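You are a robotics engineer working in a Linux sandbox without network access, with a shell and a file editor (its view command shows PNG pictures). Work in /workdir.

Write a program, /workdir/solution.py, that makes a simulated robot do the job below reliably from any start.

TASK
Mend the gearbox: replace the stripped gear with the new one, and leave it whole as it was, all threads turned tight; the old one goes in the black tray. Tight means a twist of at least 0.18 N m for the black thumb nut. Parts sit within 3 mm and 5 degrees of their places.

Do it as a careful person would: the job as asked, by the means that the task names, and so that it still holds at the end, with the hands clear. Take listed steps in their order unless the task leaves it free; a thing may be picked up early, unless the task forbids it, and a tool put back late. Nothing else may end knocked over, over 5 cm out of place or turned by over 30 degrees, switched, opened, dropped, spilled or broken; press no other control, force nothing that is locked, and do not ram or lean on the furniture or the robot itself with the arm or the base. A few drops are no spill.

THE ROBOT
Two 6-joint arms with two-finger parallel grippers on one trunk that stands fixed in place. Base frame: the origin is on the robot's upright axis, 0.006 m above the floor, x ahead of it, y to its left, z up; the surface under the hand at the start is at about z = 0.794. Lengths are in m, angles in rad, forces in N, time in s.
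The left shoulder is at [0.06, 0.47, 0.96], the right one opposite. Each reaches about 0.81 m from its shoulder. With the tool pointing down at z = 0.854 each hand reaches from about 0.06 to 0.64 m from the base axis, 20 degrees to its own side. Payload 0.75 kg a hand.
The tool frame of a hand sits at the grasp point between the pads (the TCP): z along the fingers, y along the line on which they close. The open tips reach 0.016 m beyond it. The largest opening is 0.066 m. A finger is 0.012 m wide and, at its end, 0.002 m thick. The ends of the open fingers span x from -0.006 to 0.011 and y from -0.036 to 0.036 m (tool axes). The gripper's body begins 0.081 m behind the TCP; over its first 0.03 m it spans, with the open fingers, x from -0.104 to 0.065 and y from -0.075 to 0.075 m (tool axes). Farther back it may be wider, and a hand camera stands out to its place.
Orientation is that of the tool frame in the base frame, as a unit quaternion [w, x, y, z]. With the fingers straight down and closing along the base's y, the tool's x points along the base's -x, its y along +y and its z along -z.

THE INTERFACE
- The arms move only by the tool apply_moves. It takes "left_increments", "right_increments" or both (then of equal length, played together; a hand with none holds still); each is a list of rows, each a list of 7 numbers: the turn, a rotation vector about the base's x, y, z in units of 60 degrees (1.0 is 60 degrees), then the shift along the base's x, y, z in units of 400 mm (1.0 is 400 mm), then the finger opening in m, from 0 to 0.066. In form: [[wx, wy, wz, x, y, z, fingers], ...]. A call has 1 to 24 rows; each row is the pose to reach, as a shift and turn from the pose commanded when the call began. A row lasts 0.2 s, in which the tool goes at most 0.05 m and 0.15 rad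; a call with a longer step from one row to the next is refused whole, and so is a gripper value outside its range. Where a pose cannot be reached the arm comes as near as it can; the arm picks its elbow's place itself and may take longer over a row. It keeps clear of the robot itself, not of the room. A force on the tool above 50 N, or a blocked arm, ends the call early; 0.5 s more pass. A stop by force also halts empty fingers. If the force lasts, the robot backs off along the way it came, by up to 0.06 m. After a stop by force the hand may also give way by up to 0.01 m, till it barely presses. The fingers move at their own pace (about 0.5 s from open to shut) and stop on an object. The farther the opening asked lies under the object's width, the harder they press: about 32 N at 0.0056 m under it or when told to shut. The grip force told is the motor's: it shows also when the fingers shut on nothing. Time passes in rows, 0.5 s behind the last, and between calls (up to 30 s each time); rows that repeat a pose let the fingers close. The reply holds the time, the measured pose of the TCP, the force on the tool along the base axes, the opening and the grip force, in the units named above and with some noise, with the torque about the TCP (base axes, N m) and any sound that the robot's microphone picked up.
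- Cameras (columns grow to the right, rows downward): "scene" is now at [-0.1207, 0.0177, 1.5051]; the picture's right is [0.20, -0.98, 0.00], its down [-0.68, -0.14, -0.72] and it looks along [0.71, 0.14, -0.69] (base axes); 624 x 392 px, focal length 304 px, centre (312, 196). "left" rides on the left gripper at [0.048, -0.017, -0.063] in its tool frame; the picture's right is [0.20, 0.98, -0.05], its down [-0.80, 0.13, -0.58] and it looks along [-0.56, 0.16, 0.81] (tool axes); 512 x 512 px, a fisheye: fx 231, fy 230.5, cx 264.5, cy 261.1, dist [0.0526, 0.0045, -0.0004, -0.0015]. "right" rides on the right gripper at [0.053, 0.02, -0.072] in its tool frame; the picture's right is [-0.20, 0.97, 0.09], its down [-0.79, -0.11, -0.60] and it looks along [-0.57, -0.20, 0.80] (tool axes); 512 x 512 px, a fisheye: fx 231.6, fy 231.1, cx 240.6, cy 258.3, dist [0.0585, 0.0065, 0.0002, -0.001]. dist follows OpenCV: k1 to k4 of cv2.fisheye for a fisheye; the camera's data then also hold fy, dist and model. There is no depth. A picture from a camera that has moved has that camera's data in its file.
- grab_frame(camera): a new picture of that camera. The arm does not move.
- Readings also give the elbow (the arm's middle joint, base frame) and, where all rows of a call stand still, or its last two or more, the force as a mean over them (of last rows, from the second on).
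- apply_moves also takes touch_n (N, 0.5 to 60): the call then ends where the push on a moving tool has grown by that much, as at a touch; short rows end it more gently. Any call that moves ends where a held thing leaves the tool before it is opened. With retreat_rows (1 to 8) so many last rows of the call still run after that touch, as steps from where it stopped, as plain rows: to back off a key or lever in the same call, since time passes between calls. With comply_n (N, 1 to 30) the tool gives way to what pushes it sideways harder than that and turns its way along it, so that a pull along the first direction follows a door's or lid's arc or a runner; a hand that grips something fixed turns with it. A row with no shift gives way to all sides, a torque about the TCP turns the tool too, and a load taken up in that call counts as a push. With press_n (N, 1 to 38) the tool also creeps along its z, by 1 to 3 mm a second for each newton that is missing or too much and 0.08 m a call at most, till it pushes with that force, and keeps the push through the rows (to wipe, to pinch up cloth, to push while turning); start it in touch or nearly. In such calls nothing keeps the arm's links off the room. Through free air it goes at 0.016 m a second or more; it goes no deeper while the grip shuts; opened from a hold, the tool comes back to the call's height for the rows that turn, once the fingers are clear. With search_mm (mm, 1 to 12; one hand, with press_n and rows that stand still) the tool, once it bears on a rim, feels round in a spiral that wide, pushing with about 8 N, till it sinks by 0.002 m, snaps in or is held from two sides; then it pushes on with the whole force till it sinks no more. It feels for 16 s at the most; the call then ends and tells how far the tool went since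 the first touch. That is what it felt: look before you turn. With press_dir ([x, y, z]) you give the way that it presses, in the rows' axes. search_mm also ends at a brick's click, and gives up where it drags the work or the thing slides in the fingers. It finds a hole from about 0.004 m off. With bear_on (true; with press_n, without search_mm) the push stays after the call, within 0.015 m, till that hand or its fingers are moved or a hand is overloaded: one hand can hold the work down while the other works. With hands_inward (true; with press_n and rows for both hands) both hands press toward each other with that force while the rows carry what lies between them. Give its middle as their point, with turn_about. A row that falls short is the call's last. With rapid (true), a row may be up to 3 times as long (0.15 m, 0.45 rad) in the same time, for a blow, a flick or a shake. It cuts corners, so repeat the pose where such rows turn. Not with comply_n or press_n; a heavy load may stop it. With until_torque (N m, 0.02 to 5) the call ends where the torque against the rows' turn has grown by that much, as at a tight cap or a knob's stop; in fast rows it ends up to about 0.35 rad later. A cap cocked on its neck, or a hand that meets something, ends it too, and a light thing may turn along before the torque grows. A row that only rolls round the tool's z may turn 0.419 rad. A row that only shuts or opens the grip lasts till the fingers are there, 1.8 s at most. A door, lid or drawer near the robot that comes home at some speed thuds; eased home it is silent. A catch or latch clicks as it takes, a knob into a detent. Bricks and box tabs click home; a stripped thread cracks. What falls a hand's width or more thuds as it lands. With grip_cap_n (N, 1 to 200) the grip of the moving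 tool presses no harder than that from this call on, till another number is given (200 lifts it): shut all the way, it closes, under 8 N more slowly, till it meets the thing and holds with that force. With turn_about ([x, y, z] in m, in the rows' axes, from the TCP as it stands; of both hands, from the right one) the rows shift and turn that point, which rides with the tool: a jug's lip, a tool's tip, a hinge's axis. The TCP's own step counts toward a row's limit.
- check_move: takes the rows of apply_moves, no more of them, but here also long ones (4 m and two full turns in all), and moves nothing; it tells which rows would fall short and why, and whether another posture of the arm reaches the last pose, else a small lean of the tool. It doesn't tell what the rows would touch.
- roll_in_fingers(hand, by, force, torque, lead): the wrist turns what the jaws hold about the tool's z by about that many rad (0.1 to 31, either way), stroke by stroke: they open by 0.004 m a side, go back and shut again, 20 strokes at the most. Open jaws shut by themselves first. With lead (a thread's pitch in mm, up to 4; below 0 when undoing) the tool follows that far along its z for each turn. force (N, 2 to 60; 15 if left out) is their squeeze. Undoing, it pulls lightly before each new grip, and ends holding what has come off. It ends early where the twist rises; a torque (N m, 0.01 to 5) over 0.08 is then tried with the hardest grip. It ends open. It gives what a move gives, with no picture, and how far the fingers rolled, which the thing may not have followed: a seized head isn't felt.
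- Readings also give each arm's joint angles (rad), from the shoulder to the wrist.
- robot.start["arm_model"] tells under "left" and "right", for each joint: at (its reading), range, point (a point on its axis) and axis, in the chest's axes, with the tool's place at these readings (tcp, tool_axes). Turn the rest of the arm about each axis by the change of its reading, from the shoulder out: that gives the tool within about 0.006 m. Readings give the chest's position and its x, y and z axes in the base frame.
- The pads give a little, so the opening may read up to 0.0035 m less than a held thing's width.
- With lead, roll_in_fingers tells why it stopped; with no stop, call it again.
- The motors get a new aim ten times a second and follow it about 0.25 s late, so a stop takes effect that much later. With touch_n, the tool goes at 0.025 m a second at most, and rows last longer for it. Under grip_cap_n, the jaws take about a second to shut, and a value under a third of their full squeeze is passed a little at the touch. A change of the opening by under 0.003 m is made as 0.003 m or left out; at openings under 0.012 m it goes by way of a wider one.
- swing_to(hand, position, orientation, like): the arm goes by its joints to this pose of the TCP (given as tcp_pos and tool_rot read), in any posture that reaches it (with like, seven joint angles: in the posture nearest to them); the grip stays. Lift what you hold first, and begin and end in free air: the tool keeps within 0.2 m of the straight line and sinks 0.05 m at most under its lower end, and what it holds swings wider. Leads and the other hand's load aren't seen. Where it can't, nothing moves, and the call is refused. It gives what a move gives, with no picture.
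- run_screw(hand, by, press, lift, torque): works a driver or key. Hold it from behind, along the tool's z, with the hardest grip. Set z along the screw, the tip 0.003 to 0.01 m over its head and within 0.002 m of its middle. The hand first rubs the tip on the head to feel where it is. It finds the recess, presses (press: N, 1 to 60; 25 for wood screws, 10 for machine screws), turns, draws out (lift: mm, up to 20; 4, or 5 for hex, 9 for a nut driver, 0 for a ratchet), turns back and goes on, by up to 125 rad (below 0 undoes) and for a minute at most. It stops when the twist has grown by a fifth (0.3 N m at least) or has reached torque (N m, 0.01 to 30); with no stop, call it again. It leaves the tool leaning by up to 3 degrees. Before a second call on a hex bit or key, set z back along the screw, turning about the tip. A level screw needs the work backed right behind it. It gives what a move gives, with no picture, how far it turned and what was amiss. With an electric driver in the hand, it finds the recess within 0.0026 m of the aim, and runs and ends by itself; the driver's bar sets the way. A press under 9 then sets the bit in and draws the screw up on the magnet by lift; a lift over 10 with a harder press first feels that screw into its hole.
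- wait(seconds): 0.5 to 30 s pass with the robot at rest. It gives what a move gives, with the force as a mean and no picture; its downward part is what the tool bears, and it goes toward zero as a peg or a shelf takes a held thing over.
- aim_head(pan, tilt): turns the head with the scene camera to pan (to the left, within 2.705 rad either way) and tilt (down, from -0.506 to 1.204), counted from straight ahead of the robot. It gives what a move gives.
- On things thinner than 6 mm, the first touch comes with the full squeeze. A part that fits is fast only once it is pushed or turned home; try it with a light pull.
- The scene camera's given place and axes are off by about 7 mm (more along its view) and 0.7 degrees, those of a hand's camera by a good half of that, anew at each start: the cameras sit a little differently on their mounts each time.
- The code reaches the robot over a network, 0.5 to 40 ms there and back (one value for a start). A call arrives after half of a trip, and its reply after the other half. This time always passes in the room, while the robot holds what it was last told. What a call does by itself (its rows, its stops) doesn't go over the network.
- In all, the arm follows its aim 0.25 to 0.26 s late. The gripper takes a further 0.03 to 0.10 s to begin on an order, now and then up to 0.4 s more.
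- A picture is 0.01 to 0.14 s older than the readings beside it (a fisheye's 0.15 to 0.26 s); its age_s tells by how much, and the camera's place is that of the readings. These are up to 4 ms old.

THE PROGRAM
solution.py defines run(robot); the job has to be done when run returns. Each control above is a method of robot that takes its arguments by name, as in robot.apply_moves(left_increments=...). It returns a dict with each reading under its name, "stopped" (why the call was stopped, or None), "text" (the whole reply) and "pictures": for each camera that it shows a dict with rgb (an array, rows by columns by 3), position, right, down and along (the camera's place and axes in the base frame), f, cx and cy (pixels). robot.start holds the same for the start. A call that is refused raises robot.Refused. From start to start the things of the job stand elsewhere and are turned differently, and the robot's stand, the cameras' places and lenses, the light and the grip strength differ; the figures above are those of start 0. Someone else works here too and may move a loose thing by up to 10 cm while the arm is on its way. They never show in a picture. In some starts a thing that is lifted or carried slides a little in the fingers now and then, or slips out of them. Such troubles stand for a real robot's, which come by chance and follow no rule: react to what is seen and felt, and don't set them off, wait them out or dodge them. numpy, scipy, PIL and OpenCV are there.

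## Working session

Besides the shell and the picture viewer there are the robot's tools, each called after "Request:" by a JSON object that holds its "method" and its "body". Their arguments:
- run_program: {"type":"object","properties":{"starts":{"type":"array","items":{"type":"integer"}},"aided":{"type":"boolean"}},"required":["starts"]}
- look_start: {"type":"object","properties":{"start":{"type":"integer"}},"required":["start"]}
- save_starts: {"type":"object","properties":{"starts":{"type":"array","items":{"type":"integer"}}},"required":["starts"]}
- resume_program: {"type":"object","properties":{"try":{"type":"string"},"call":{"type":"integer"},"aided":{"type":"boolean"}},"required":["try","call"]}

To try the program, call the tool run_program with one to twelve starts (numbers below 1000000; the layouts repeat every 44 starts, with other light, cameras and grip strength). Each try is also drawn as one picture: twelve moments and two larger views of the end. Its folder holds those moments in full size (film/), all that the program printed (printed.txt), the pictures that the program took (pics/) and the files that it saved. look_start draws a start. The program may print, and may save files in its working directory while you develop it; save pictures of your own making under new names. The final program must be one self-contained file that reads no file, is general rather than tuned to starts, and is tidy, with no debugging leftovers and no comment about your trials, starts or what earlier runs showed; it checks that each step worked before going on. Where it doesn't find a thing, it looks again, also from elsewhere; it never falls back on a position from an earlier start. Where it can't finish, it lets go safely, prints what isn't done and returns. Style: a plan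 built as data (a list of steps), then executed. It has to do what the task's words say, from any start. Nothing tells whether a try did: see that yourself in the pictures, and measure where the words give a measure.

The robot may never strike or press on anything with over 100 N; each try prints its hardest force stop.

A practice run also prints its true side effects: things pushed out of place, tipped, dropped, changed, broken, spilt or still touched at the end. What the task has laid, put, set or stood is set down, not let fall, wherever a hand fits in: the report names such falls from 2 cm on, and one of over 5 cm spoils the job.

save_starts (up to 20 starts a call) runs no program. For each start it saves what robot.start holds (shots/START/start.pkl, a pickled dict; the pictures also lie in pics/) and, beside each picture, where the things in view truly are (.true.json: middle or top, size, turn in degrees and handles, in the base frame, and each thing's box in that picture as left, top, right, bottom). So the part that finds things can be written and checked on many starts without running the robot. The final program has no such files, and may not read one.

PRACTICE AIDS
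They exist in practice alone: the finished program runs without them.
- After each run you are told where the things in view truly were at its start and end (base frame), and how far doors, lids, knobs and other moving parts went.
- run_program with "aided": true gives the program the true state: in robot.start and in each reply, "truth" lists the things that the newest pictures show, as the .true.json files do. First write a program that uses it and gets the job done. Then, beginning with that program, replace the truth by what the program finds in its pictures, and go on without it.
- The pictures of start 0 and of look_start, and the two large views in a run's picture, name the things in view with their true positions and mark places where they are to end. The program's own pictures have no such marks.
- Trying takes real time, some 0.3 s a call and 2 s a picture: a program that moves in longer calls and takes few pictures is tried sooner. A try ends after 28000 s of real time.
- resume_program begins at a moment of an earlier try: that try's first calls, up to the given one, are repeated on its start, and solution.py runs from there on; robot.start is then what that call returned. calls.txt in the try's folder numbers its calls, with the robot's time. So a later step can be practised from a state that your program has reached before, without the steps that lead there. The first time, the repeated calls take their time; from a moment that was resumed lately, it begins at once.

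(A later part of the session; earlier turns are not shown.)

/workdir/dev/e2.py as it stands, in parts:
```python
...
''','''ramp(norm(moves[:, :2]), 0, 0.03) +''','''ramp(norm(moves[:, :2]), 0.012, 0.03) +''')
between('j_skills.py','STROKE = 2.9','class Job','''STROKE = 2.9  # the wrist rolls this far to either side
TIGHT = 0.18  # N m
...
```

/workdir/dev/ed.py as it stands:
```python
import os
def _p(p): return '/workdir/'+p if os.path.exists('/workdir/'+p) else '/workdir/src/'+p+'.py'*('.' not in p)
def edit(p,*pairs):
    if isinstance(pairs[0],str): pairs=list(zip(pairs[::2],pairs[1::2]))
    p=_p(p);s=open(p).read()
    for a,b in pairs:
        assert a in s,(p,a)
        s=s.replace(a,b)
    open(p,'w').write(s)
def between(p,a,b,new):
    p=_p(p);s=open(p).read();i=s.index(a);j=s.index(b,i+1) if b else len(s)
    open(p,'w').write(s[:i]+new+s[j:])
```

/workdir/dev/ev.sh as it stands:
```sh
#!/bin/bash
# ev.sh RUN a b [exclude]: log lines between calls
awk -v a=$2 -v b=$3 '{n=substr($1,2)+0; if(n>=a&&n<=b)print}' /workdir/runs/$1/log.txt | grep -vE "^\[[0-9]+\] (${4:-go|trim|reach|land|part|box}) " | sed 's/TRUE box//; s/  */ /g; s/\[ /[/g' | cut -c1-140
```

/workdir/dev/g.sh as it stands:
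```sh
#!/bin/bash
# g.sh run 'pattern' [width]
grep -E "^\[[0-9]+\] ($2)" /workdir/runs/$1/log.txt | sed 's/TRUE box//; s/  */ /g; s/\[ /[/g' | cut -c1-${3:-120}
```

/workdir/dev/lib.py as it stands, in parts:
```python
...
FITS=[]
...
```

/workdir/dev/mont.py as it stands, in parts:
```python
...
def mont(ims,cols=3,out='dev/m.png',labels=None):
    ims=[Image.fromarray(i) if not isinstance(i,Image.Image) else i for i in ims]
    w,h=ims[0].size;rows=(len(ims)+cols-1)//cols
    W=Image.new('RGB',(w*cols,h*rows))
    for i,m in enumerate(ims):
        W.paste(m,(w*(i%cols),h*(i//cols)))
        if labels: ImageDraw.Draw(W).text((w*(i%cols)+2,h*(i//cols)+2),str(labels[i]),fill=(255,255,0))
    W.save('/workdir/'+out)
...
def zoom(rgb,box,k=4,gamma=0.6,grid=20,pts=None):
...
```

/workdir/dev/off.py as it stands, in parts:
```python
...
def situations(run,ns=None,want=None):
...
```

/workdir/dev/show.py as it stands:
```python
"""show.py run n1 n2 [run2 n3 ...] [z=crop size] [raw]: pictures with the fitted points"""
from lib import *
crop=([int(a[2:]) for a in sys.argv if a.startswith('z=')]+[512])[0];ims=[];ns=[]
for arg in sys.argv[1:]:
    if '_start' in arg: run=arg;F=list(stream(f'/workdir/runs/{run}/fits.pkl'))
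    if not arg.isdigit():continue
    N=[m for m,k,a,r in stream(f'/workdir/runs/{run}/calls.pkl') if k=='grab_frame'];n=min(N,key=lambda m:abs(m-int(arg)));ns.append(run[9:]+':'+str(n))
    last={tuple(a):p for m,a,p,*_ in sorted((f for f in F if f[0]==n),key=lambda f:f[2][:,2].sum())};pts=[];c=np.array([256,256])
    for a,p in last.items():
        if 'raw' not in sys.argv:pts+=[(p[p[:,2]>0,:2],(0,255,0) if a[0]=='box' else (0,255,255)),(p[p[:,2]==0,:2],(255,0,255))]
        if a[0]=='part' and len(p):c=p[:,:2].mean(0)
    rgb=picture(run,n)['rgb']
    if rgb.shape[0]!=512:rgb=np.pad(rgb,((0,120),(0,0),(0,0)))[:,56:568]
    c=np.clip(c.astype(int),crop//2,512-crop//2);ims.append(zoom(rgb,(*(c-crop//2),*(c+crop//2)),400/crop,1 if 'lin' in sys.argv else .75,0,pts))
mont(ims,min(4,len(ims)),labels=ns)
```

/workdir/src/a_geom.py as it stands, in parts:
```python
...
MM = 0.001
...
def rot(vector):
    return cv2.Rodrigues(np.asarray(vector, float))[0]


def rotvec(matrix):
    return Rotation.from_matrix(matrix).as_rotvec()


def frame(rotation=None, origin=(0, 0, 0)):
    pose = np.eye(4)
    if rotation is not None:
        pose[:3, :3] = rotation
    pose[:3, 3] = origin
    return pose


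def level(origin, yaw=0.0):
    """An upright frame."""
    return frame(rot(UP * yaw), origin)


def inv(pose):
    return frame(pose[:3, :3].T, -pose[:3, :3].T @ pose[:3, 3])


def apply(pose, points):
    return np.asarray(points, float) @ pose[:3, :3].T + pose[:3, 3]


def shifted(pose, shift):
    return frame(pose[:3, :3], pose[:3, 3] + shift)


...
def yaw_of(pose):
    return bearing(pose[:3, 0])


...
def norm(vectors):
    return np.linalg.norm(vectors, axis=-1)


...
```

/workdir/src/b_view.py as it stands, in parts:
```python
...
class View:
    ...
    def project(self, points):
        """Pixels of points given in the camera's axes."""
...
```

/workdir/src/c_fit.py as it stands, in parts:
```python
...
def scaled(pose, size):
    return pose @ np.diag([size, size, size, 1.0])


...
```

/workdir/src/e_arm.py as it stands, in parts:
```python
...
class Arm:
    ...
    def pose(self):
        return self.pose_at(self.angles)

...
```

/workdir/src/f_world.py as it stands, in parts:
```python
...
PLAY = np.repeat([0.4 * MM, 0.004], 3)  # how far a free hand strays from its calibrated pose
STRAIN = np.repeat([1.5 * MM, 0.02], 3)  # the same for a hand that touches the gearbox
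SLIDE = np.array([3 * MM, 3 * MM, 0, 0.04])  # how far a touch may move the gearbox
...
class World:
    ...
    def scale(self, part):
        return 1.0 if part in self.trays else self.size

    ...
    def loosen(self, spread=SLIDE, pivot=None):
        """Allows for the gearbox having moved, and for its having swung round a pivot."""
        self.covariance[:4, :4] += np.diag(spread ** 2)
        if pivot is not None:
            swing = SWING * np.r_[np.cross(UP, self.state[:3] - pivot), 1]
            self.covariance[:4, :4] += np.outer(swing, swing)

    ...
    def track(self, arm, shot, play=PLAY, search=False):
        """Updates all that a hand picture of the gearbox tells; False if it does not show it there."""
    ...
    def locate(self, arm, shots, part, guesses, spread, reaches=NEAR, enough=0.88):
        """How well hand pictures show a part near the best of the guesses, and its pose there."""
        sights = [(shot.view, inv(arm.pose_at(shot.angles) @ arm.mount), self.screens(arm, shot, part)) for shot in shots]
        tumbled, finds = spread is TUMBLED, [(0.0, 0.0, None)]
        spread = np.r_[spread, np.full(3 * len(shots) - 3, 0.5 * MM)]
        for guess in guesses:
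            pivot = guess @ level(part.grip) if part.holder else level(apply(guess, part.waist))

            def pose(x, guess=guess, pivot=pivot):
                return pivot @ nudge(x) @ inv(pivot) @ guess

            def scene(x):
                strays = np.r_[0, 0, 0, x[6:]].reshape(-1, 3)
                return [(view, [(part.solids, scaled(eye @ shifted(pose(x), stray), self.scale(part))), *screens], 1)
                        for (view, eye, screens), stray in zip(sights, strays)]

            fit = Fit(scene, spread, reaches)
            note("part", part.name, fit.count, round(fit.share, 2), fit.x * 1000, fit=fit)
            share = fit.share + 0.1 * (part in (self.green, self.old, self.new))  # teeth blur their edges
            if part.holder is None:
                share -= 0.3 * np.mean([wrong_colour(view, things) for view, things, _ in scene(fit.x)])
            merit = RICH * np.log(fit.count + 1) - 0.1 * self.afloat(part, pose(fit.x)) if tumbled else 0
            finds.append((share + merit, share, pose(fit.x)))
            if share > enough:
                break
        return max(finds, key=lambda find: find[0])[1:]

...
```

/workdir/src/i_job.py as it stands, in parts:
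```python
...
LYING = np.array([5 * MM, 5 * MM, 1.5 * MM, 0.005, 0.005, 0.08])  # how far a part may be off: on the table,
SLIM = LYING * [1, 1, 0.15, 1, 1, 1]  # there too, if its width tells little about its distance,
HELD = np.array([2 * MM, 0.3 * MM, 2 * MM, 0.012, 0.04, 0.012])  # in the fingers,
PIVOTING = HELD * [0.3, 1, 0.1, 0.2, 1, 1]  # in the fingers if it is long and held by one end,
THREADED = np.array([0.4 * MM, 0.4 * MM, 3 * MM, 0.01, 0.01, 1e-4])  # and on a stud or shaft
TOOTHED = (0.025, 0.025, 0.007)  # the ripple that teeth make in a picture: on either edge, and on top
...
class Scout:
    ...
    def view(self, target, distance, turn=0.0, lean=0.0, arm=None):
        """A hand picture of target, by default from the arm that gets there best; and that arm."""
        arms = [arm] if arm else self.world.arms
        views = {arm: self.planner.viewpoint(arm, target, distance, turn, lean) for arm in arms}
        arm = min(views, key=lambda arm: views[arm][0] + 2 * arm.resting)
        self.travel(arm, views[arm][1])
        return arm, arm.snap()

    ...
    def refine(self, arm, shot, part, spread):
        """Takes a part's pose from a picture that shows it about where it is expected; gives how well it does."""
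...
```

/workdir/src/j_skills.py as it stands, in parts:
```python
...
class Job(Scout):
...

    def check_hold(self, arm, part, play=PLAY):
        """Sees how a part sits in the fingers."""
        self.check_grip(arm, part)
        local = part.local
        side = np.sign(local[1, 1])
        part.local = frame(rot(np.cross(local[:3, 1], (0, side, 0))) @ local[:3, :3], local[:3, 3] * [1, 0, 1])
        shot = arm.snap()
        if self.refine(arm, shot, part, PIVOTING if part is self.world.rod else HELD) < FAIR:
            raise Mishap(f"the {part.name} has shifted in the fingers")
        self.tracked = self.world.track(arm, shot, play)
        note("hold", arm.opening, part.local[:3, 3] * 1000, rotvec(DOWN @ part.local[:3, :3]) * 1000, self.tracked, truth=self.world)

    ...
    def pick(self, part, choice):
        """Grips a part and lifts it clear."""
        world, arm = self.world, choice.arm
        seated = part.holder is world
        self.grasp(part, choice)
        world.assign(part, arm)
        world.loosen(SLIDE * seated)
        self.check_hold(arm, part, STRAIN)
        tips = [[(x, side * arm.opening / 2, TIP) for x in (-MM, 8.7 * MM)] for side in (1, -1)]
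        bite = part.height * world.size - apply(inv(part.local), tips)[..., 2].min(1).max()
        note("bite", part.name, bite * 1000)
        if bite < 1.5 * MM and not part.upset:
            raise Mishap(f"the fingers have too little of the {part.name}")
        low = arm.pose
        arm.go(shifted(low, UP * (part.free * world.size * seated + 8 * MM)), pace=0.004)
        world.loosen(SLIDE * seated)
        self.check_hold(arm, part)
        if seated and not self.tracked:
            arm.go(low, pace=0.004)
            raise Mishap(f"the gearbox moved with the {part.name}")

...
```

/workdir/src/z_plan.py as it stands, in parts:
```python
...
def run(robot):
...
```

View /workdir/dev/m.png

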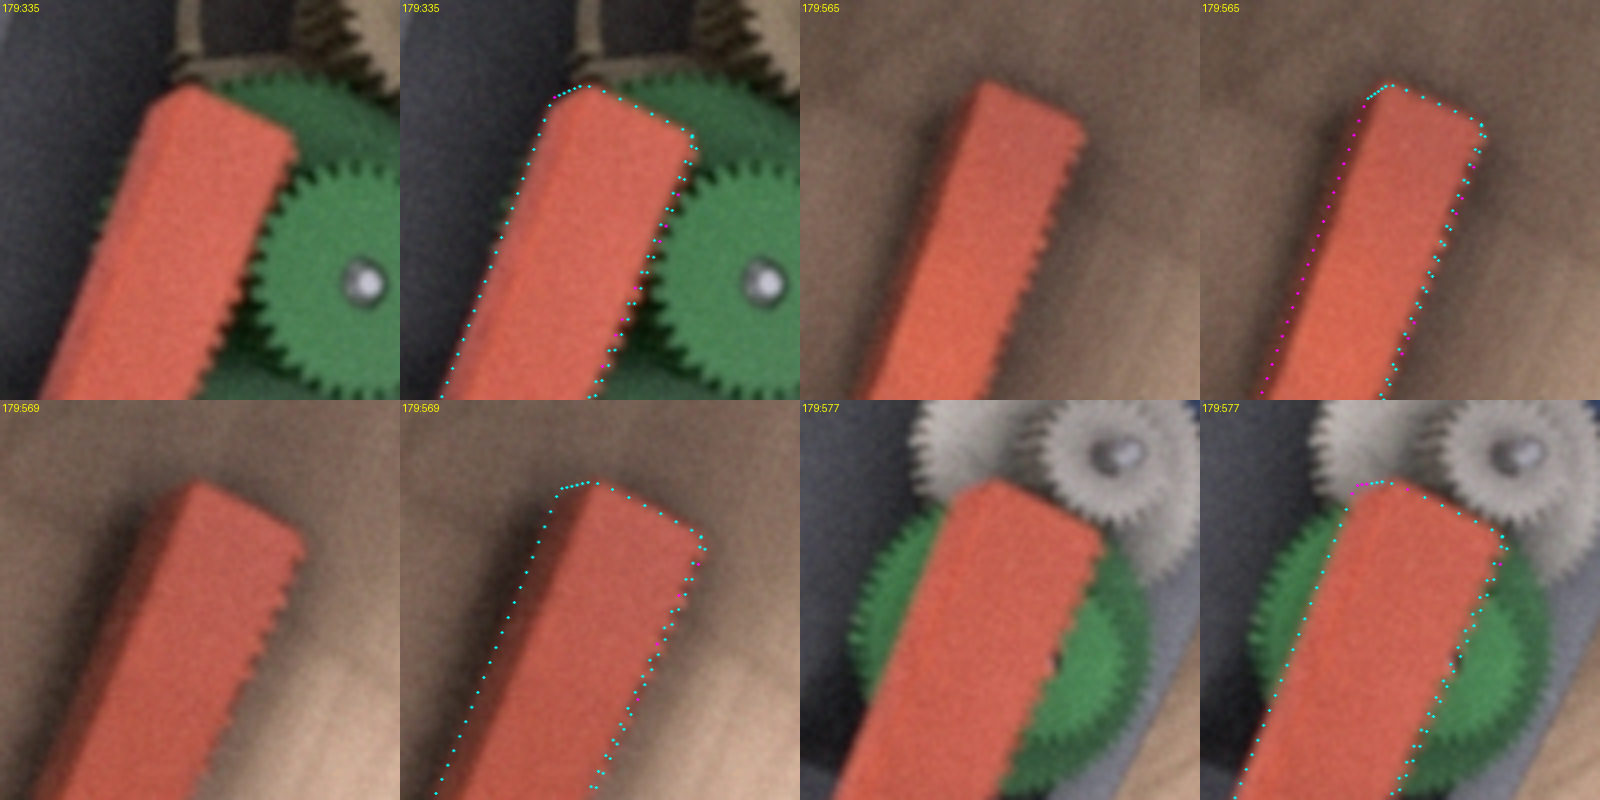

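```bash
cd /workdir/dev && python3 - <<'E'
from ed import *
edit('f_world','''        spread = np.r_[spread, np.full(3 * len(shots) - 3, 0.5 * MM)]
''','''        girth = 0.1 if part is self.rod and not tumbled else 1e-6  # how much wider its shadow may make it look
        spread = np.r_[spread, girth, np.full(3 * len(shots) - 3, 0.5 * MM)]
''','''                strays = np.r_[0, 0, 0, x[6:]].reshape(-1, 3)
                return [(view, [(part.solids, scaled(eye @ shifted(pose(x), stray), self.scale(part))), *screens], 1)
''','''                strays, seeming = np.r_[0, 0, 0, x[7:]].reshape(-1, 3), pose(x) * [1, 1 + x[6], 1, 1]
                return [(view, [(part.solids, scaled(eye @ shifted(seeming, stray), self.scale(part))), *screens], 1)
''')
edit('i_job','''SLIM = LYING * [1, 1, 0.15, 1, 1, 1]  # there too, if its width tells little about its distance,
''','''SLIM = LYING * [1, 1, 0.1, 0.1, 0.1, 1]  # there too, if its outline tells little about its distance,
''','''PIVOTING = HELD * [0.3, 1, 0.1, 0.2, 1, 1]  # in the fingers if it is long and held by one end,
''','''GRIPPED = HELD * [1, 1, 0.02, 0.1, 0.02, 1]  # in the fingers if it is slim: before it is lifted
PIVOTING = HELD * [0.02, 1, 0.02, 0.1, 1, 1]  # and after,
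''')
edit('j_skills','''    def check_hold(self, arm, part, play=PLAY):''','''    def check_hold(self, arm, part, play=PLAY, slim=PIVOTING):''',
'PIVOTING if part is self.world.rod else HELD','slim if part is self.world.rod else HELD',
'''        world.loosen(SLIDE * seated)
        self.check_hold(arm, part, STRAIN)
''','''        world.loosen(SLIDE * seated)
        self.check_hold(arm, part, STRAIN, GRIPPED)
''')
E
cat > e_rodp.py <<'E'
"""replays the rod's estimate through each pick: pitch (mrad) relative to the grip, share"""
from off import *
from multiprocessing import Pool
def one(run):
    out='';mine=None;held=False
    for n,job,arm,shot,T,st in situations(run,want=lambda j,a,s:a and (j.world.rod.holder is a and 'check_hold' in s or 'sight' in s and 'pick' in s and norm((j.world.pose(j.world.rod)@level(j.world.rod.grip)-a.pose)[:2,3])<.03 and a.jaws<.0255)):
        w=job.world;rod=w.rod
        if 'retrieve' in st:continue
        if 'sight' in st:
            if held or mine is None:
                if rod.holder is None:rod.local=level((*rod.local[:2,3],w.table),yaw_of(rod.local))
            else:rod.local=mine
            held=False;w.track(arm,shot)
            s=job.refine(arm,shot,rod,SLIM if rod.holder is None else rod.slack);mine=rod.local;pose=w.pose(rod);where='T' if rod.holder is None else 'S';continue
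        if mine is None:continue
        l=mine if held else inv(arm.pose)@pose;side=np.sign(l[1,1])
        rod.local=l=frame(rot(np.cross(l[:3,1],(0,side,0)))@l[:3,:3],l[:3,3]*[1,0,1])
        s0=s;s=job.refine(arm,shot,rod,PIVOTING if held else GRIPPED);mine=rod.local
        if not held:first=mine;out+=f"\n{run[-3:]}:{n} {where}{'+' if side>0 else '-'} {s0:.2f} {s:.2f} dx{(inv(l)@mine)[0,3]*1000:4.1f} g{FITS[-1].x[6]:5.2f}:"
        else:
            d=inv(first)@mine;dz=(apply(d,rod.grip)-rod.grip)[2]*1000
            out+=f" {rotvec(d[:3,:3])[1]*1000:.0f}"+(f"({s:.2f})" if s<.85 else '')+(f"z{dz:.1f}" if abs(dz)>.5 else '')
        held=True;FITS.clear()
    return out
if __name__=='__main__':
    print(''.join(Pool(2).map(one,[r.split('/')[-1] for r in sorted(sum([glob.glob('/workdir/runs/'+p) for p in sys.argv[1:]],[]))],1)))
E
export OMP_NUM_THREADS=1; time python3 e_rodp.py '035*' '030*'
```

```text
160:327 S+ 0.96 0.84 dx 0.4 g 0.08: 10
160:530 T+ 0.99 0.94 dx 0.2 g 0.01: -7 18 13 73 90 126 137 164
160:680 T+ 0.96 0.95 dx 0.1 g 0.01: -1 5 1 38 48 98 108 127
161:285 S+ 0.95 0.83 dx-0.3 g 0.06: 6
161:508 T+ 0.91 0.87 dx-0.6 g 0.05: -5 18 11 6 17 13
162:413 S+ 0.95 0.96 dx 0.2 g 0.05: 4
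162:620 T+ 0.86 0.89 dx 0.8 g-0.04: -0(0.80) -1 0 31 41 41
163:298 S- 0.98 0.98 dx-0.1 g-0.02: 1
163:498 T- 0.90 0.97 dx-2.0 g-0.00: 2 5 5 7
163:552 S- 0.81 0.76 dx 0.1 g 0.03: 48(0.84) 51 56 223 234 246 250 254
164:282 S- 0.97 0.97 dx-0.3 g-0.01: 8
164:485 T- 0.93 0.97 dx-2.0 g-0.01: 0 8 6 20
166:369 S+ 0.98 0.93 dx 0.2 g 0.03: 0
166:638 T+ 0.93 0.94 dx-0.9 g 0.05: 1 2 5 47
168:343 S+ 0.98 0.99 dx-0.2 g 0.06: -0
168:554 T+ 0.87 0.87 dx 0.3 g 0.01: -63 -70 -70 6
169:333 S- 0.91 0.95 dx-0.7 g 0.00: 23
169:530 T- 0.94 0.99 dx-0.3 g-0.03: 11 27(0.67) 20 23
170:298 S- 0.95 0.91 dx-0.4 g 0.04: 5
170:603 T- 0.95 0.93 dx-1.3 g 0.04: 11 12 13 27
172:344 S- 0.97 0.91 dx-0.2 g-0.00: -1
172:563 T- 0.80 0.92 dx 0.3 g-0.02: -9 16(0.74) 13 18
173:380 S+ 0.91 0.94 dx 0.5 g 0.06: -0
173:587 T+ 0.85 0.88 dx 1.4 g-0.08: 2(0.82) -12 -12 -5
175:359 S+ 0.89 0.82 dx 0.7 g 0.06: 2(0.85)
175:583 T+ 0.90 0.84 dx 0.4 g 0.03: 1 -2 3 -6(0.81) 1 7
176:364 S+ 0.98 0.97 dx-0.3 g 0.04: 7
176:590 T+ 0.96 0.89 dx 0.5 g 0.00: -14 -17 -20 41
176:877 T- 0.94 0.92 dx-0.3 g-0.02: -10 -5 -3 24 23 77
177:371 S+ 0.83 0.90 dx-0.4 g 0.03: 1
177:570 T+ 0.85 0.92 dx 2.1 g-0.00: -2 2 4 45 44 118 119 150
177:701 T+ 0.92 0.88 dx 0.0 g 0.01: -3 4 3 59
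178:303 S+ 0.99 0.98 dx-0.5 g 0.03: 4
178:548 T+ 0.00 0.40 dx 0.0 g-0.05: 0(0.36) 0(0.39) 0(0.35) 0(0.44)
179:335 S+ 0.97 0.92 dx 0.2 g 0.07: 6
179:569 T+ 0.89 0.93 dx-0.5 g 0.07: 7 16 20 49 63 87 85 125
179:711 T+ 0.92 0.92 dx-0.3 g 0.11: 14 40 38 50 55 70 69 56(0.84)
180:321 S+ 0.94 0.95 dx-0.2 g 0.03: 0
180:524 T+ 0.81 0.75 dx-0.8 g-0.14: 4(0.81) -12 -10 63
181:459 S+ 0.97 0.89 dx-0.3 g 0.06: -1
181:688 T+ 0.94 0.91 dx-0.1 g 0.06: 3 -2 3 84 98 245(0.71) 245z0.8 338(0.75)z0.8
182:300 S+ 0.90 0.84 dx-0.3 g 0.03: 29
182:484 T+ 0.91 0.79 dx-0.6 g-0.07: 24(0.79) 54(0.82) 32(0.83) 50(0.82) 66(0.82) 175(0.79) 201(0.75) 222(0.82)
183:336 S+ 0.96 0.94 dx 0.1 g 0.04: 12
183:566 T+ 0.94 0.95 dx-0.6 g-0.06: -5 -0 0 27
184:334 S+ 0.95 0.97 dx-0.4 g 0.03: 0
184:763 T+ 0.66 0.75 dx-0.1 g 0.00: -13(0.75) -35 -35 48
185:307 S+ 0.87 0.92 dx 0.0 g 0.04: 4
185:507 T+ 0.95 0.89 dx 0.2 g 0.03: 3 5 6 86
186:1106 T- 0.00 0.00 dx 0.0 g 0.00: 0(0.00) 0(0.00) 0(0.00) 0(0.00)
187:298 S+ 0.99 0.86 dx 0.1 g 0.05: 7
187:525 T+ 0.96 0.90 dx 0.2 g-0.04: 7 11 4 77
real	0m36.945s
user	1m8.431s
sys	0m0.698s
```

```bash
cd /workdir/dev && for r in 177:570:660 181:688:790 182:484:570; do IFS=: read s a b <<< $r; echo == $s; ./ev.sh 035_start$s $a $b 'go|trim|reach|land|box|part|merits|look|bite'; done; python3 show.py 035_start177 585 598 625 645 035_start181 700 720 745 770 035_start182 497 515 540 560 z=300
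```

```text
== 177
[570] hold 0.0093 [29.1 -0.1 23.4] [0.1 -121.9 4.4] True
[573] hold 0.0093 [28.6 0.2 22.6] [0.7 -97.3 -1.9] True
[578] hold 0.0093 [28.2 0.3 21.8] [1.2 -71. -9.3] True
[581] hold 0.0093 [28.2 0.3 21.6] [1. -68.9 -9.3] True
[592] down 0 6.94 [0.2 0.4 -7.3 11.7 -1.2 -1.9]
[594] down 0.014 1.77 [-0.1 1.1 -2.2 16.1 -9.5 4.9]
[596] hold 0.0093 [28.6 0.4 20.8] [0.7 -39.6 -12.3] True
[596] seen 2.64 [0.1 1.3 -2.2 -12.4 -12.9 8. ]
[600] hold 0.0093 [28.6 0.4 20.8] [0.6 -41.2 -12. ] True
[608] down 0 6.91 [0.2 -0.8 -7.3 15.1 -6.1 -3.6]
[611] down 0.014 2.06 [-0.3 0.7 -2.6 20.7 -10. 1.1]
[613] down 0.02 0.79 [-0.6 0. -1.4 23. -10.8 0.1]
[615] hold 0.0093 [29.3 0.4 19.4] [0.8 6.8 -11.1] True
[615] seen 2.24 [-0.3 0.1 -1.8 -14.8 -7.9 -5.9]
[619] hold 0.0093 [29.4 0.4 19.4] [0.6 1.9 -8.7] True
[627] down 0 2.26 [-0. -0.6 -2.7 17.1 -9.6 -2.8]
[629] down 0.014 1.33 [-0.4 -1.4 -1.9 18.7 -7.9 1.2]
[631] hold 0.0093 [29.7 0.3 18.5] [0.6 30.8 -6.3] True
[631] seen 2.14 [-0.5 -0.9 -1.9 -5.6 -11.4 -0.5]
[632] MISHAP the rod does not go into its seat
[634] letgo rod 0.0093 False [349.5 -30.1 852.6]
[646] landed [3.6 4. -0.8 20.4 -21.1 1.5]
[653] on_seat rod 0.0
== 181
[688] hold 0.0095 [31. 0. 14.8] [-0.8 151.9 5.5] False
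[691] hold 0.0091 [30.9 -0.1 14.7] [-0.5 153.7 6. ] False
[697] hold 0.0091 [30.7 -0.2 14.3] [-0.3 162.4 10.8] True
[700] hold 0.0091 [30.7 -0.3 14.1] [0.1 163.9 13.6] True
[712] down 0 5.53 [2.4 0.1 -5.4 -2.8 0.9 11.1]
[715] down 0.014 4.92 [0.7 -0.5 -4.8 -5. 2.1 3.3]
[718] down 0.02 4.03 [1.2 -0.7 -3.9 -6.4 -2.1 0.6]
[720] down 0.026 3.71 [1.5 1.3 -3.6 -2.1 1.1 4.2]
[722] hold 0.0091 [30.9 -0.3 12. ] [-0.1 231.6 12.7] True
[722] seen 5.02 [5.3 0.3 -3.3 -53.7 30.7 15.9]
[726] hold 0.0091 [31. -0.3 11.8] [0.6 230.7 14.1] True
[740] down 0 2.89 [1.9 -1.3 -2.6 -10.4 -1.6 -0.8]
[742] down 0.014 2.41 [2.9 0.4 -2.4 -1.5 -0. -0.3]
[744] down 0.02 2.33 [4.6 0.6 -2.2 -5.8 -3.6 2.4]
[746] down 0.026 2.23 [4.7 1.1 -2.1 -5.6 -2.9 3.4]
[748] hold 0.0091 [31.2 -0. 7.4] [-1. 375.8 2. ] True
[748] seen 6.41 [5.4 2.7 -2.4 -140.3 44.2 14.9]
[753] hold 0.0091 [31.1 -0.1 7.2] [-0.8 374.6 1.1] True
[776] down 0 3.14 [1.6 -0.3 -3.2 -0.5 -6. -0.2]
[778] down 0.014 3.05 [2.1 0.3 -3.1 -1.3 -7.9 -4.1]
[780] down 0.02 3.03 [3.2 0.6 -3.1 -1.6 -11.9 -7.7]
[782] down 0.026 3.1 [3.4 0.9 -3.1 -3.2 -8.2 -0.5]
[784] hold 0.0091 [30.5 -0.2 3.7] [-0.8 493.9 0.7] True
[784] seen 6.23 [4. 2.5 -3.2 -113.8 28.9 0.2]
[785] MISHAP the rod does not go into its seat
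[786] letgo rod 0.0091 False [399.3 109.7 857.5]
== 182
[484] hold 0.0097 [31.6 0.2 19.6] [-0. -30.2 1.5] True
[487] hold 0.0097 [31.5 -0.4 16.2] [-1.7 86.5 19.3] True
[492] hold 0.0097 [31.4 -0.5 15.6] [0.2 106.6 19.1] True
[495] hold 0.0097 [31.5 -0.5 15.7] [-0.1 98.5 16.9] True
[499] down 0 6.94 [-0.8 -2. -6.9 -3.3 -14.9 2.2]
[501] down 0.014 5.46 [-0.9 -2.2 -5.4 -5.4 -11.9 1.4]
[503] down 0.02 2.26 [-2.5 -3.1 -2.1 -7.9 -10.4 2.5]
[505] down 0.026 2.23 [-0.6 -1.9 -2.1 -7.2 -18.3 1.3]
[507] hold 0.0097 [31.7 -0.3 15.1] [-0.7 111.6 13.4] True
[507] seen 2.7 [-1.1 -4.8 -2.5 -10.1 -10.3 -5.7]
[512] hold 0.0097 [31.7 -0.3 14.5] [-0.1 128.3 13.1] True
[521] down 0 11.61 [-0.6 2.7 -11.2 -16.1 -5. -4.4]
[525] down 0.014 6.63 [-0.9 2.6 -6. -23.8 -6.9 3.7]
[529] down 0.02 -1.27 [1.4 2.6 2.1 -32.3 -20.1 -2. ]
[531] hold 0.0097 [31.5 -0.1 11.3] [-0.4 240.2 10.3] True
[531] seen 1.53 [0.8 5. 2.5 -138.8 10.5 -8.6]
[536] hold 0.0097 [31.6 -0.3 10.9] [0.6 251.7 8.9] True
[544] down 0 12.82 [0.3 1.3 -12.7 -5.2 -0.6 2. ]
[547] down 0.014 4.32 [1.3 0.3 -3.9 -19.3 -11.3 4.3]
[549] down 0.02 0.21 [1.7 0.2 0.3 -24.3 -17.1 1.4]
[551] hold 0.0097 [31.5 0. 9.9] [0.2 284.7 7.1] True
[551] seen 0.5 [-0.7 1.5 1. -56.8 -4.8 -13.2]
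[556] seated rod [-3.1 0.1 1.7 -2.9 0.5 -0.1]
[557] CHECKPOINT 10 call 557 t 693.7 cpu 34
[563] align [53.8 -9.6 36.4]
```

View /workdir/dev/m.png

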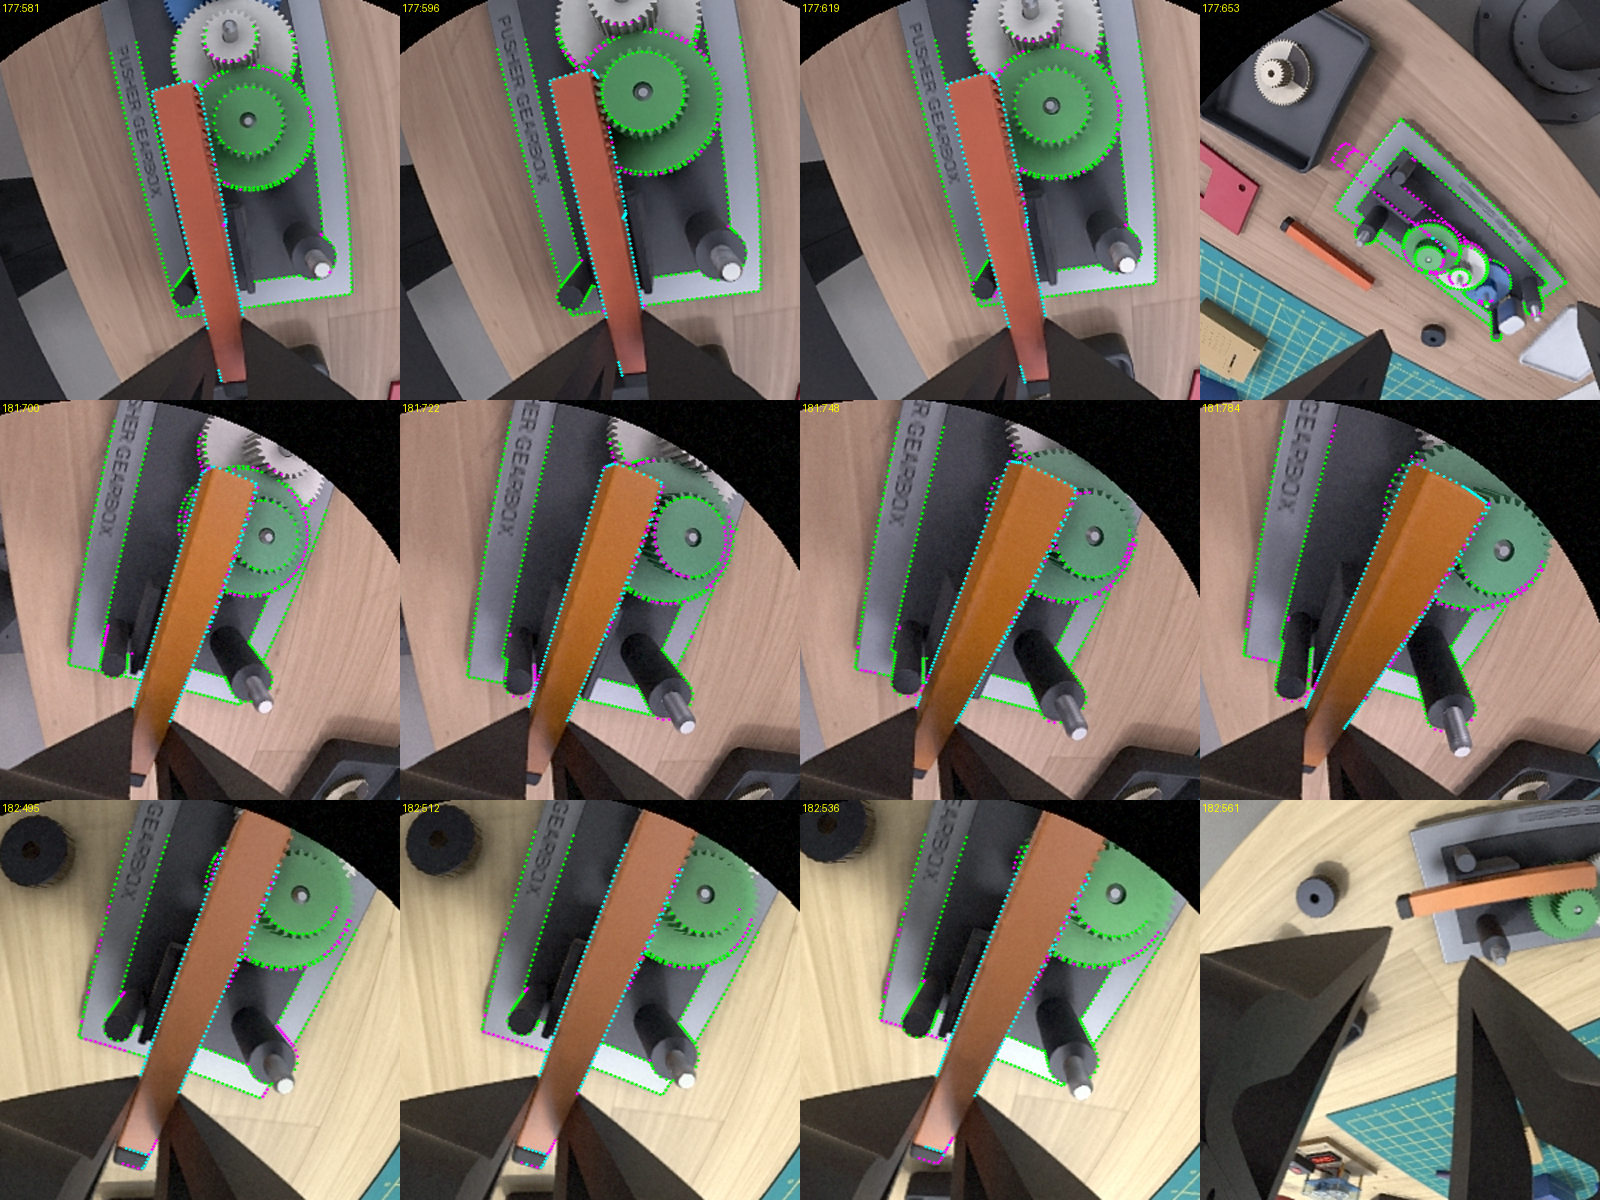

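```bash
cd /workdir/dev && ./g.sh 035_start183 'MISHAP|REPLY|choice|relay|retrieve|letgo|blocked|down|seen |hold|on_seat|inspect' 260 | awk -F'[][]' '$2>545' | head -24; echo; ./g.sh 035_start181 'MISHAP|REPLY|choice|relay|retrieve|letgo|blocked|on_seat|inspect|ripple' 260 | awk -F'[][]' '$2>780' | head -12; echo;  ./g.sh 035_start186 'MISHAP|REPLY|choice|relay|retrieve|letgo|blocked|on_seat|inspect|ripple|CHECK' 200 | awk -F'[][]' '$2>300' | head -52
```

```text
[547] choice rod left 11.99 [0. 0. 0.] [434.6 85.2 833.7]
[547] relay rod right 8.84 [0. -0.2 0. ] [397.7 -33.3 801.3]
[566] hold 0.0081 [28. 0.7 20.7] [0.8 -41.2 -14.4] False
[569] hold 0.0081 [27.5 0.3 19.1] [-0.5 15.3 0.6] False
[574] hold 0.0081 [26.9 -0.4 16.3] [-0.7 115.7 17. ] True
[580] hold 0.0081 [26.8 -0.4 15.9] [0.2 124.4 15.5] True
[592] down 0 12.82 [0.1 2.2 -12.7 -7.1 10.4 5.1]
[594] down 0.014 12.27 [-0.3 2.9 -12.1 -5.7 14.1 7.1]
[596] down 0.02 12.03 [-0.4 1.9 -11.8 -8.5 14.1 4.1]
[598] down 0.026 11.68 [-1. 2.9 -11.5 -6.8 15.9 7.4]
[600] hold 0.0081 [26.8 -0.7 14.8] [-0. 161.5 14.9] False
[600] MISHAP the gearbox is not where it was
[601] letgo rod 0.0081 False [438.7 82.6 846.4]
[620] on_seat rod 0.0
[638] inspect rod 0.88 [389.7 -3.7 806.1] 89.76
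[650] retrieve rod -1.57 right 17.03 [np.float64(0.0), np.float64(0.92)] [418.7 -190.3 804.4]
[654] REPLY apply_moves None ['right hand out of reach, approached as far as the arm can: row 4 (row 4: the arm is stretched; short by 0.011 m and 0.0 rad)']
[655] MISHAP a place is out of reach
[661] on_seat rod 0.0
[662] REPLY apply_moves None ['left hand out of reach, approached as far as the arm can: row 9 (row 9: the arm would meet the other arm; short by 0.018 m and 0.017 rad)']
[663] MISHAP a place is out of reach
[668] on_seat rod 0.0
[669] REPLY apply_moves None ['left hand out of reach, approached as far as the arm can: row 9 (row 9: the arm would meet the other arm; short by 0.014 m and 0.017 rad)']
[670] MISHAP a place is out of reach

[785] MISHAP the rod does not go into its seat
[786] letgo rod 0.0091 False [399.3 109.7 857.5]
[803] on_seat rod 0.0
[822] inspect rod 0.99 [407.9 -3.5 799.9] 2.82
[825] REPLY apply_moves None ['right hand out of reach, approached as far as the arm can: row 2 (row 2: the arm is stretched; short by 0.011 m and 0.0 rad)']
[826] MISHAP a place is out of reach
[832] on_seat rod 0.0
[833] REPLY apply_moves None ['left hand out of reach, approached as far as the arm can: row 10 (row 10: the arm would meet the other arm; short by 0.029 m and 0.035 rad)']
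[834] REPLY apply_moves None ['left hand out of reach, approached as far as the arm can: row 1 (row 1: the arm would meet the other arm; short by 0.007 m and 0.035 rad)']
[834] MISHAP a place is out of reach
[836] REPLY apply_moves None ['left hand out of reach, approached as far as the arm can: row 1 (row 1: the arm would meet the other arm; short by 0.02 m and 0.052 rad)']
[837] REPLY apply_moves None ['left hand out of reach, approached as far as the arm can: row 1 (row 1: the arm would meet the other arm; short by 0.019 m and 0.052 rad)']

[311] CHECKPOINT 4 call 311 t 427.0 cpu 23
[311] choice rod right 2.33 [0. 0. 3.1] [315.6 -273.7 799.2]
[323] blocked
[328] MISHAP the fingers do not hold the rod
[330] letgo rod 0.0226 False [355.4 -145. 831. ]
[331] REPLY apply_moves stopped in row 3 (right hand): the held thing left the tool; the commanded pose is now the measured one []
[331] MISHAP stopped in row 3 (right hand): the held thing left the tool; the commanded pose is now the measured one
[333] letgo rod 0.0 False [357.5 -145.4 879.9]
[337] on_seat rod 1.0
[337] choice rod right 2.32 [0. 0. 3.1] [313.9 -273.4 798.9]
[348] blocked
[353] blocked
[354] MISHAP the fingers do not hold the rod
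[356] letgo rod 0.0 False [355.1 -144.5 830.2]
[360] on_seat rod 1.0
[360] choice rod right 2.32 [0. 0. 3.1] [314.3 -273.6 798.2]
[372] blocked
[378] MISHAP the fingers do not hold the rod
[380] letgo rod 0.0234 False [355.1 -144.5 830. ]
[406] on_seat rod 0.0
[423] inspect rod 0.88 [309.7 -275.6 802.1] 80.21
[434] ripple [0.5 0.1 0.2] [0.4 0.2 0.5]
[434] retrieve rod -1.57 right 9.17 [np.float64(0.01), np.float64(0.92)] [402.3 78.8 800.9]
[478] inspect rod 0.98 [396.3 84.3 796.8] 0.37
[489] ripple [0.1 0.1 0.4] [0.1 0.1 0.2]
[489] retrieve rod -1.57 left 22.78 [np.float64(0.0), np.float64(0.92)] [452.3 -21.2 800.9]
[540] inspect rod 0.96 [446.8 -32.2 797.9] 2.96
[552] ripple [0.2 0.3 0.3] [0.1 0.1 0.1]
[552] retrieve rod -1.57 right 20.17 [np.float64(0.0), np.float64(0.92)] [406.2 74.7 800.5]
[555] REPLY apply_moves None ['right hand out of reach, approached as far as the arm can: row 11 (row 11: the arm is stretched; short by 0.011 m and 0.017 rad)']
[556] MISHAP a place is out of reach
[562] on_seat rod 0.0
[579] inspect rod 0.99 [449.3 -41.6 803.3] 94.99
[589] ripple [0.2 0.4 0.3] [0.1 1.2 0.3]
[589] retrieve rod 3.14 right 17.29 [np.float64(0.0), np.float64(0.92)] [446.8 19.2 801. ]
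[647] inspect rod 0.93 [461. 19.8 802.9] 99.53
[657] ripple [0.4 0.3 0.9] [0.2 0.2 0.8]
[657] retrieve rod 1.57 left 35.09 [np.float64(0.04), np.float64(0.92)] [447.1 -18.6 801.1]
[703] inspect rod 0.95 [444.2 -29.8 802.6] 91.07
[714] ripple [1.8 0.3 0.6] [0.5 0.1 0.3]
[719] CHECKPOINT 5 call 719 t 1053.5 cpu 109
[719] choice green gear right 0.38 [0. 0. 0.] [321.9 -255.8 797.7]
[748] CHECKPOINT 6 call 748 t 1085.0 cpu 111
[748] choice stripped gear right 0.36 [0. 0. 0.] [426.1 -279.7 802.4]
[782] CHECKPOINT 7 call 782 t 1119.4 cpu 112
[782] choice new gear left 190.84 [0. 0.5 0. ] [416. -138.6 816.9]
[782] relay new gear left 16.17 [0. 0.3 0. ] [335.4 5.8 797.6]
[785] REPLY apply_moves None ['left hand out of reach, approached as far as the arm can: row 23 (row 23: the arm is stretched; short by 0.012 m and 0.0 rad)']
[786] MISHAP a place is out of reach
[792] on_seat new gear 0.29
[812] inspect new gear 0.91 [456.3 202.9 797.2] 0.82
[818] choice new gear left 189.72 [0. 0.5 0. ] [415.4 -138.2 817. ]
```

```bash
cd /workdir/dev && python3 - <<'E'
from off import *
ims=[];lab=[]
for run in ['035_start186','035_start183','035_start179']:
    for n,job,arm,shot,T,st in situations(run,want=lambda j,a,s:'rolled' in s):
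        if run.endswith('186') and n>560 or run.endswith('179') and n>900:continue
        w=job.world;eye=inv(arm.pose@arm.mount);P=apply(eye@w.rod.local,np.array([[-.028,0,.01]]));c=shot.view.project(P)[0].astype(int);h=50
        ims.append(zoom(shot.view.rgb.astype('uint8'),(*(c-h),*(c+h)),3,1,0,[]));lab.append(f'{run[-3:]}:{n} {arm.side[0]} d{norm(P[0])*1000:.0f}')
mont(ims,5,labels=lab)
E
./g.sh 035_start183 ripple; ./g.sh 035_start179 'ripple|inspect'
```

```text
[650] ripple [0.1 0. 0.1] [0.1 0.1 0.1]
[684] inspect rod 0.75 [532.8 190.7 806. ] 13.34
[694] ripple [0.6 0.1 0.2] [0.1 0.2 0.3]
[829] inspect rod 0.86 [460.5 41.4 810.1] 0.19
[840] ripple [0.5 0.1 0.2] [0.3 0.2 0.2]
[883] inspect rod 0.86 [520.8 23.6 809.5] 8.25
[893] ripple [0.2 0.1 0.6] [0.1 0.2 0.2]
[929] inspect rod 0.87 [521.4 23.5 808.5] 9.06
[939] ripple [0.2 0.1 0.7] [0.1 0.1 0.1]
[994] inspect rod 0.95 [371.9 295.3 808.2] 4.72
[1006] ripple [0.1 0.1 0.1] [0.1 0.1 0.2]
[1053] inspect rod 0.87 [549.7 24.8 808.4] 8.14
[1064] ripple [0.1 0.1 0.2] [0.2 0.2 0.9]
[1134] inspect rod 0.96 [357.4 300.3 808.5] 6.35
[1146] ripple [0.2 0.2 0.1] [0.1 0.1 0.1]
[1189] inspect rod 0.88 [548. 24.3 808.4] 9.26
[1200] ripple [0.1 0.1 0.2] [0.2 0.2 1. ]
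[1234] inspect rod 0.93 [552.6 26.1 812.5] 82.46
[1245] ripple [0.1 0.1 0.1] [0.2 0.2 0.7]
```

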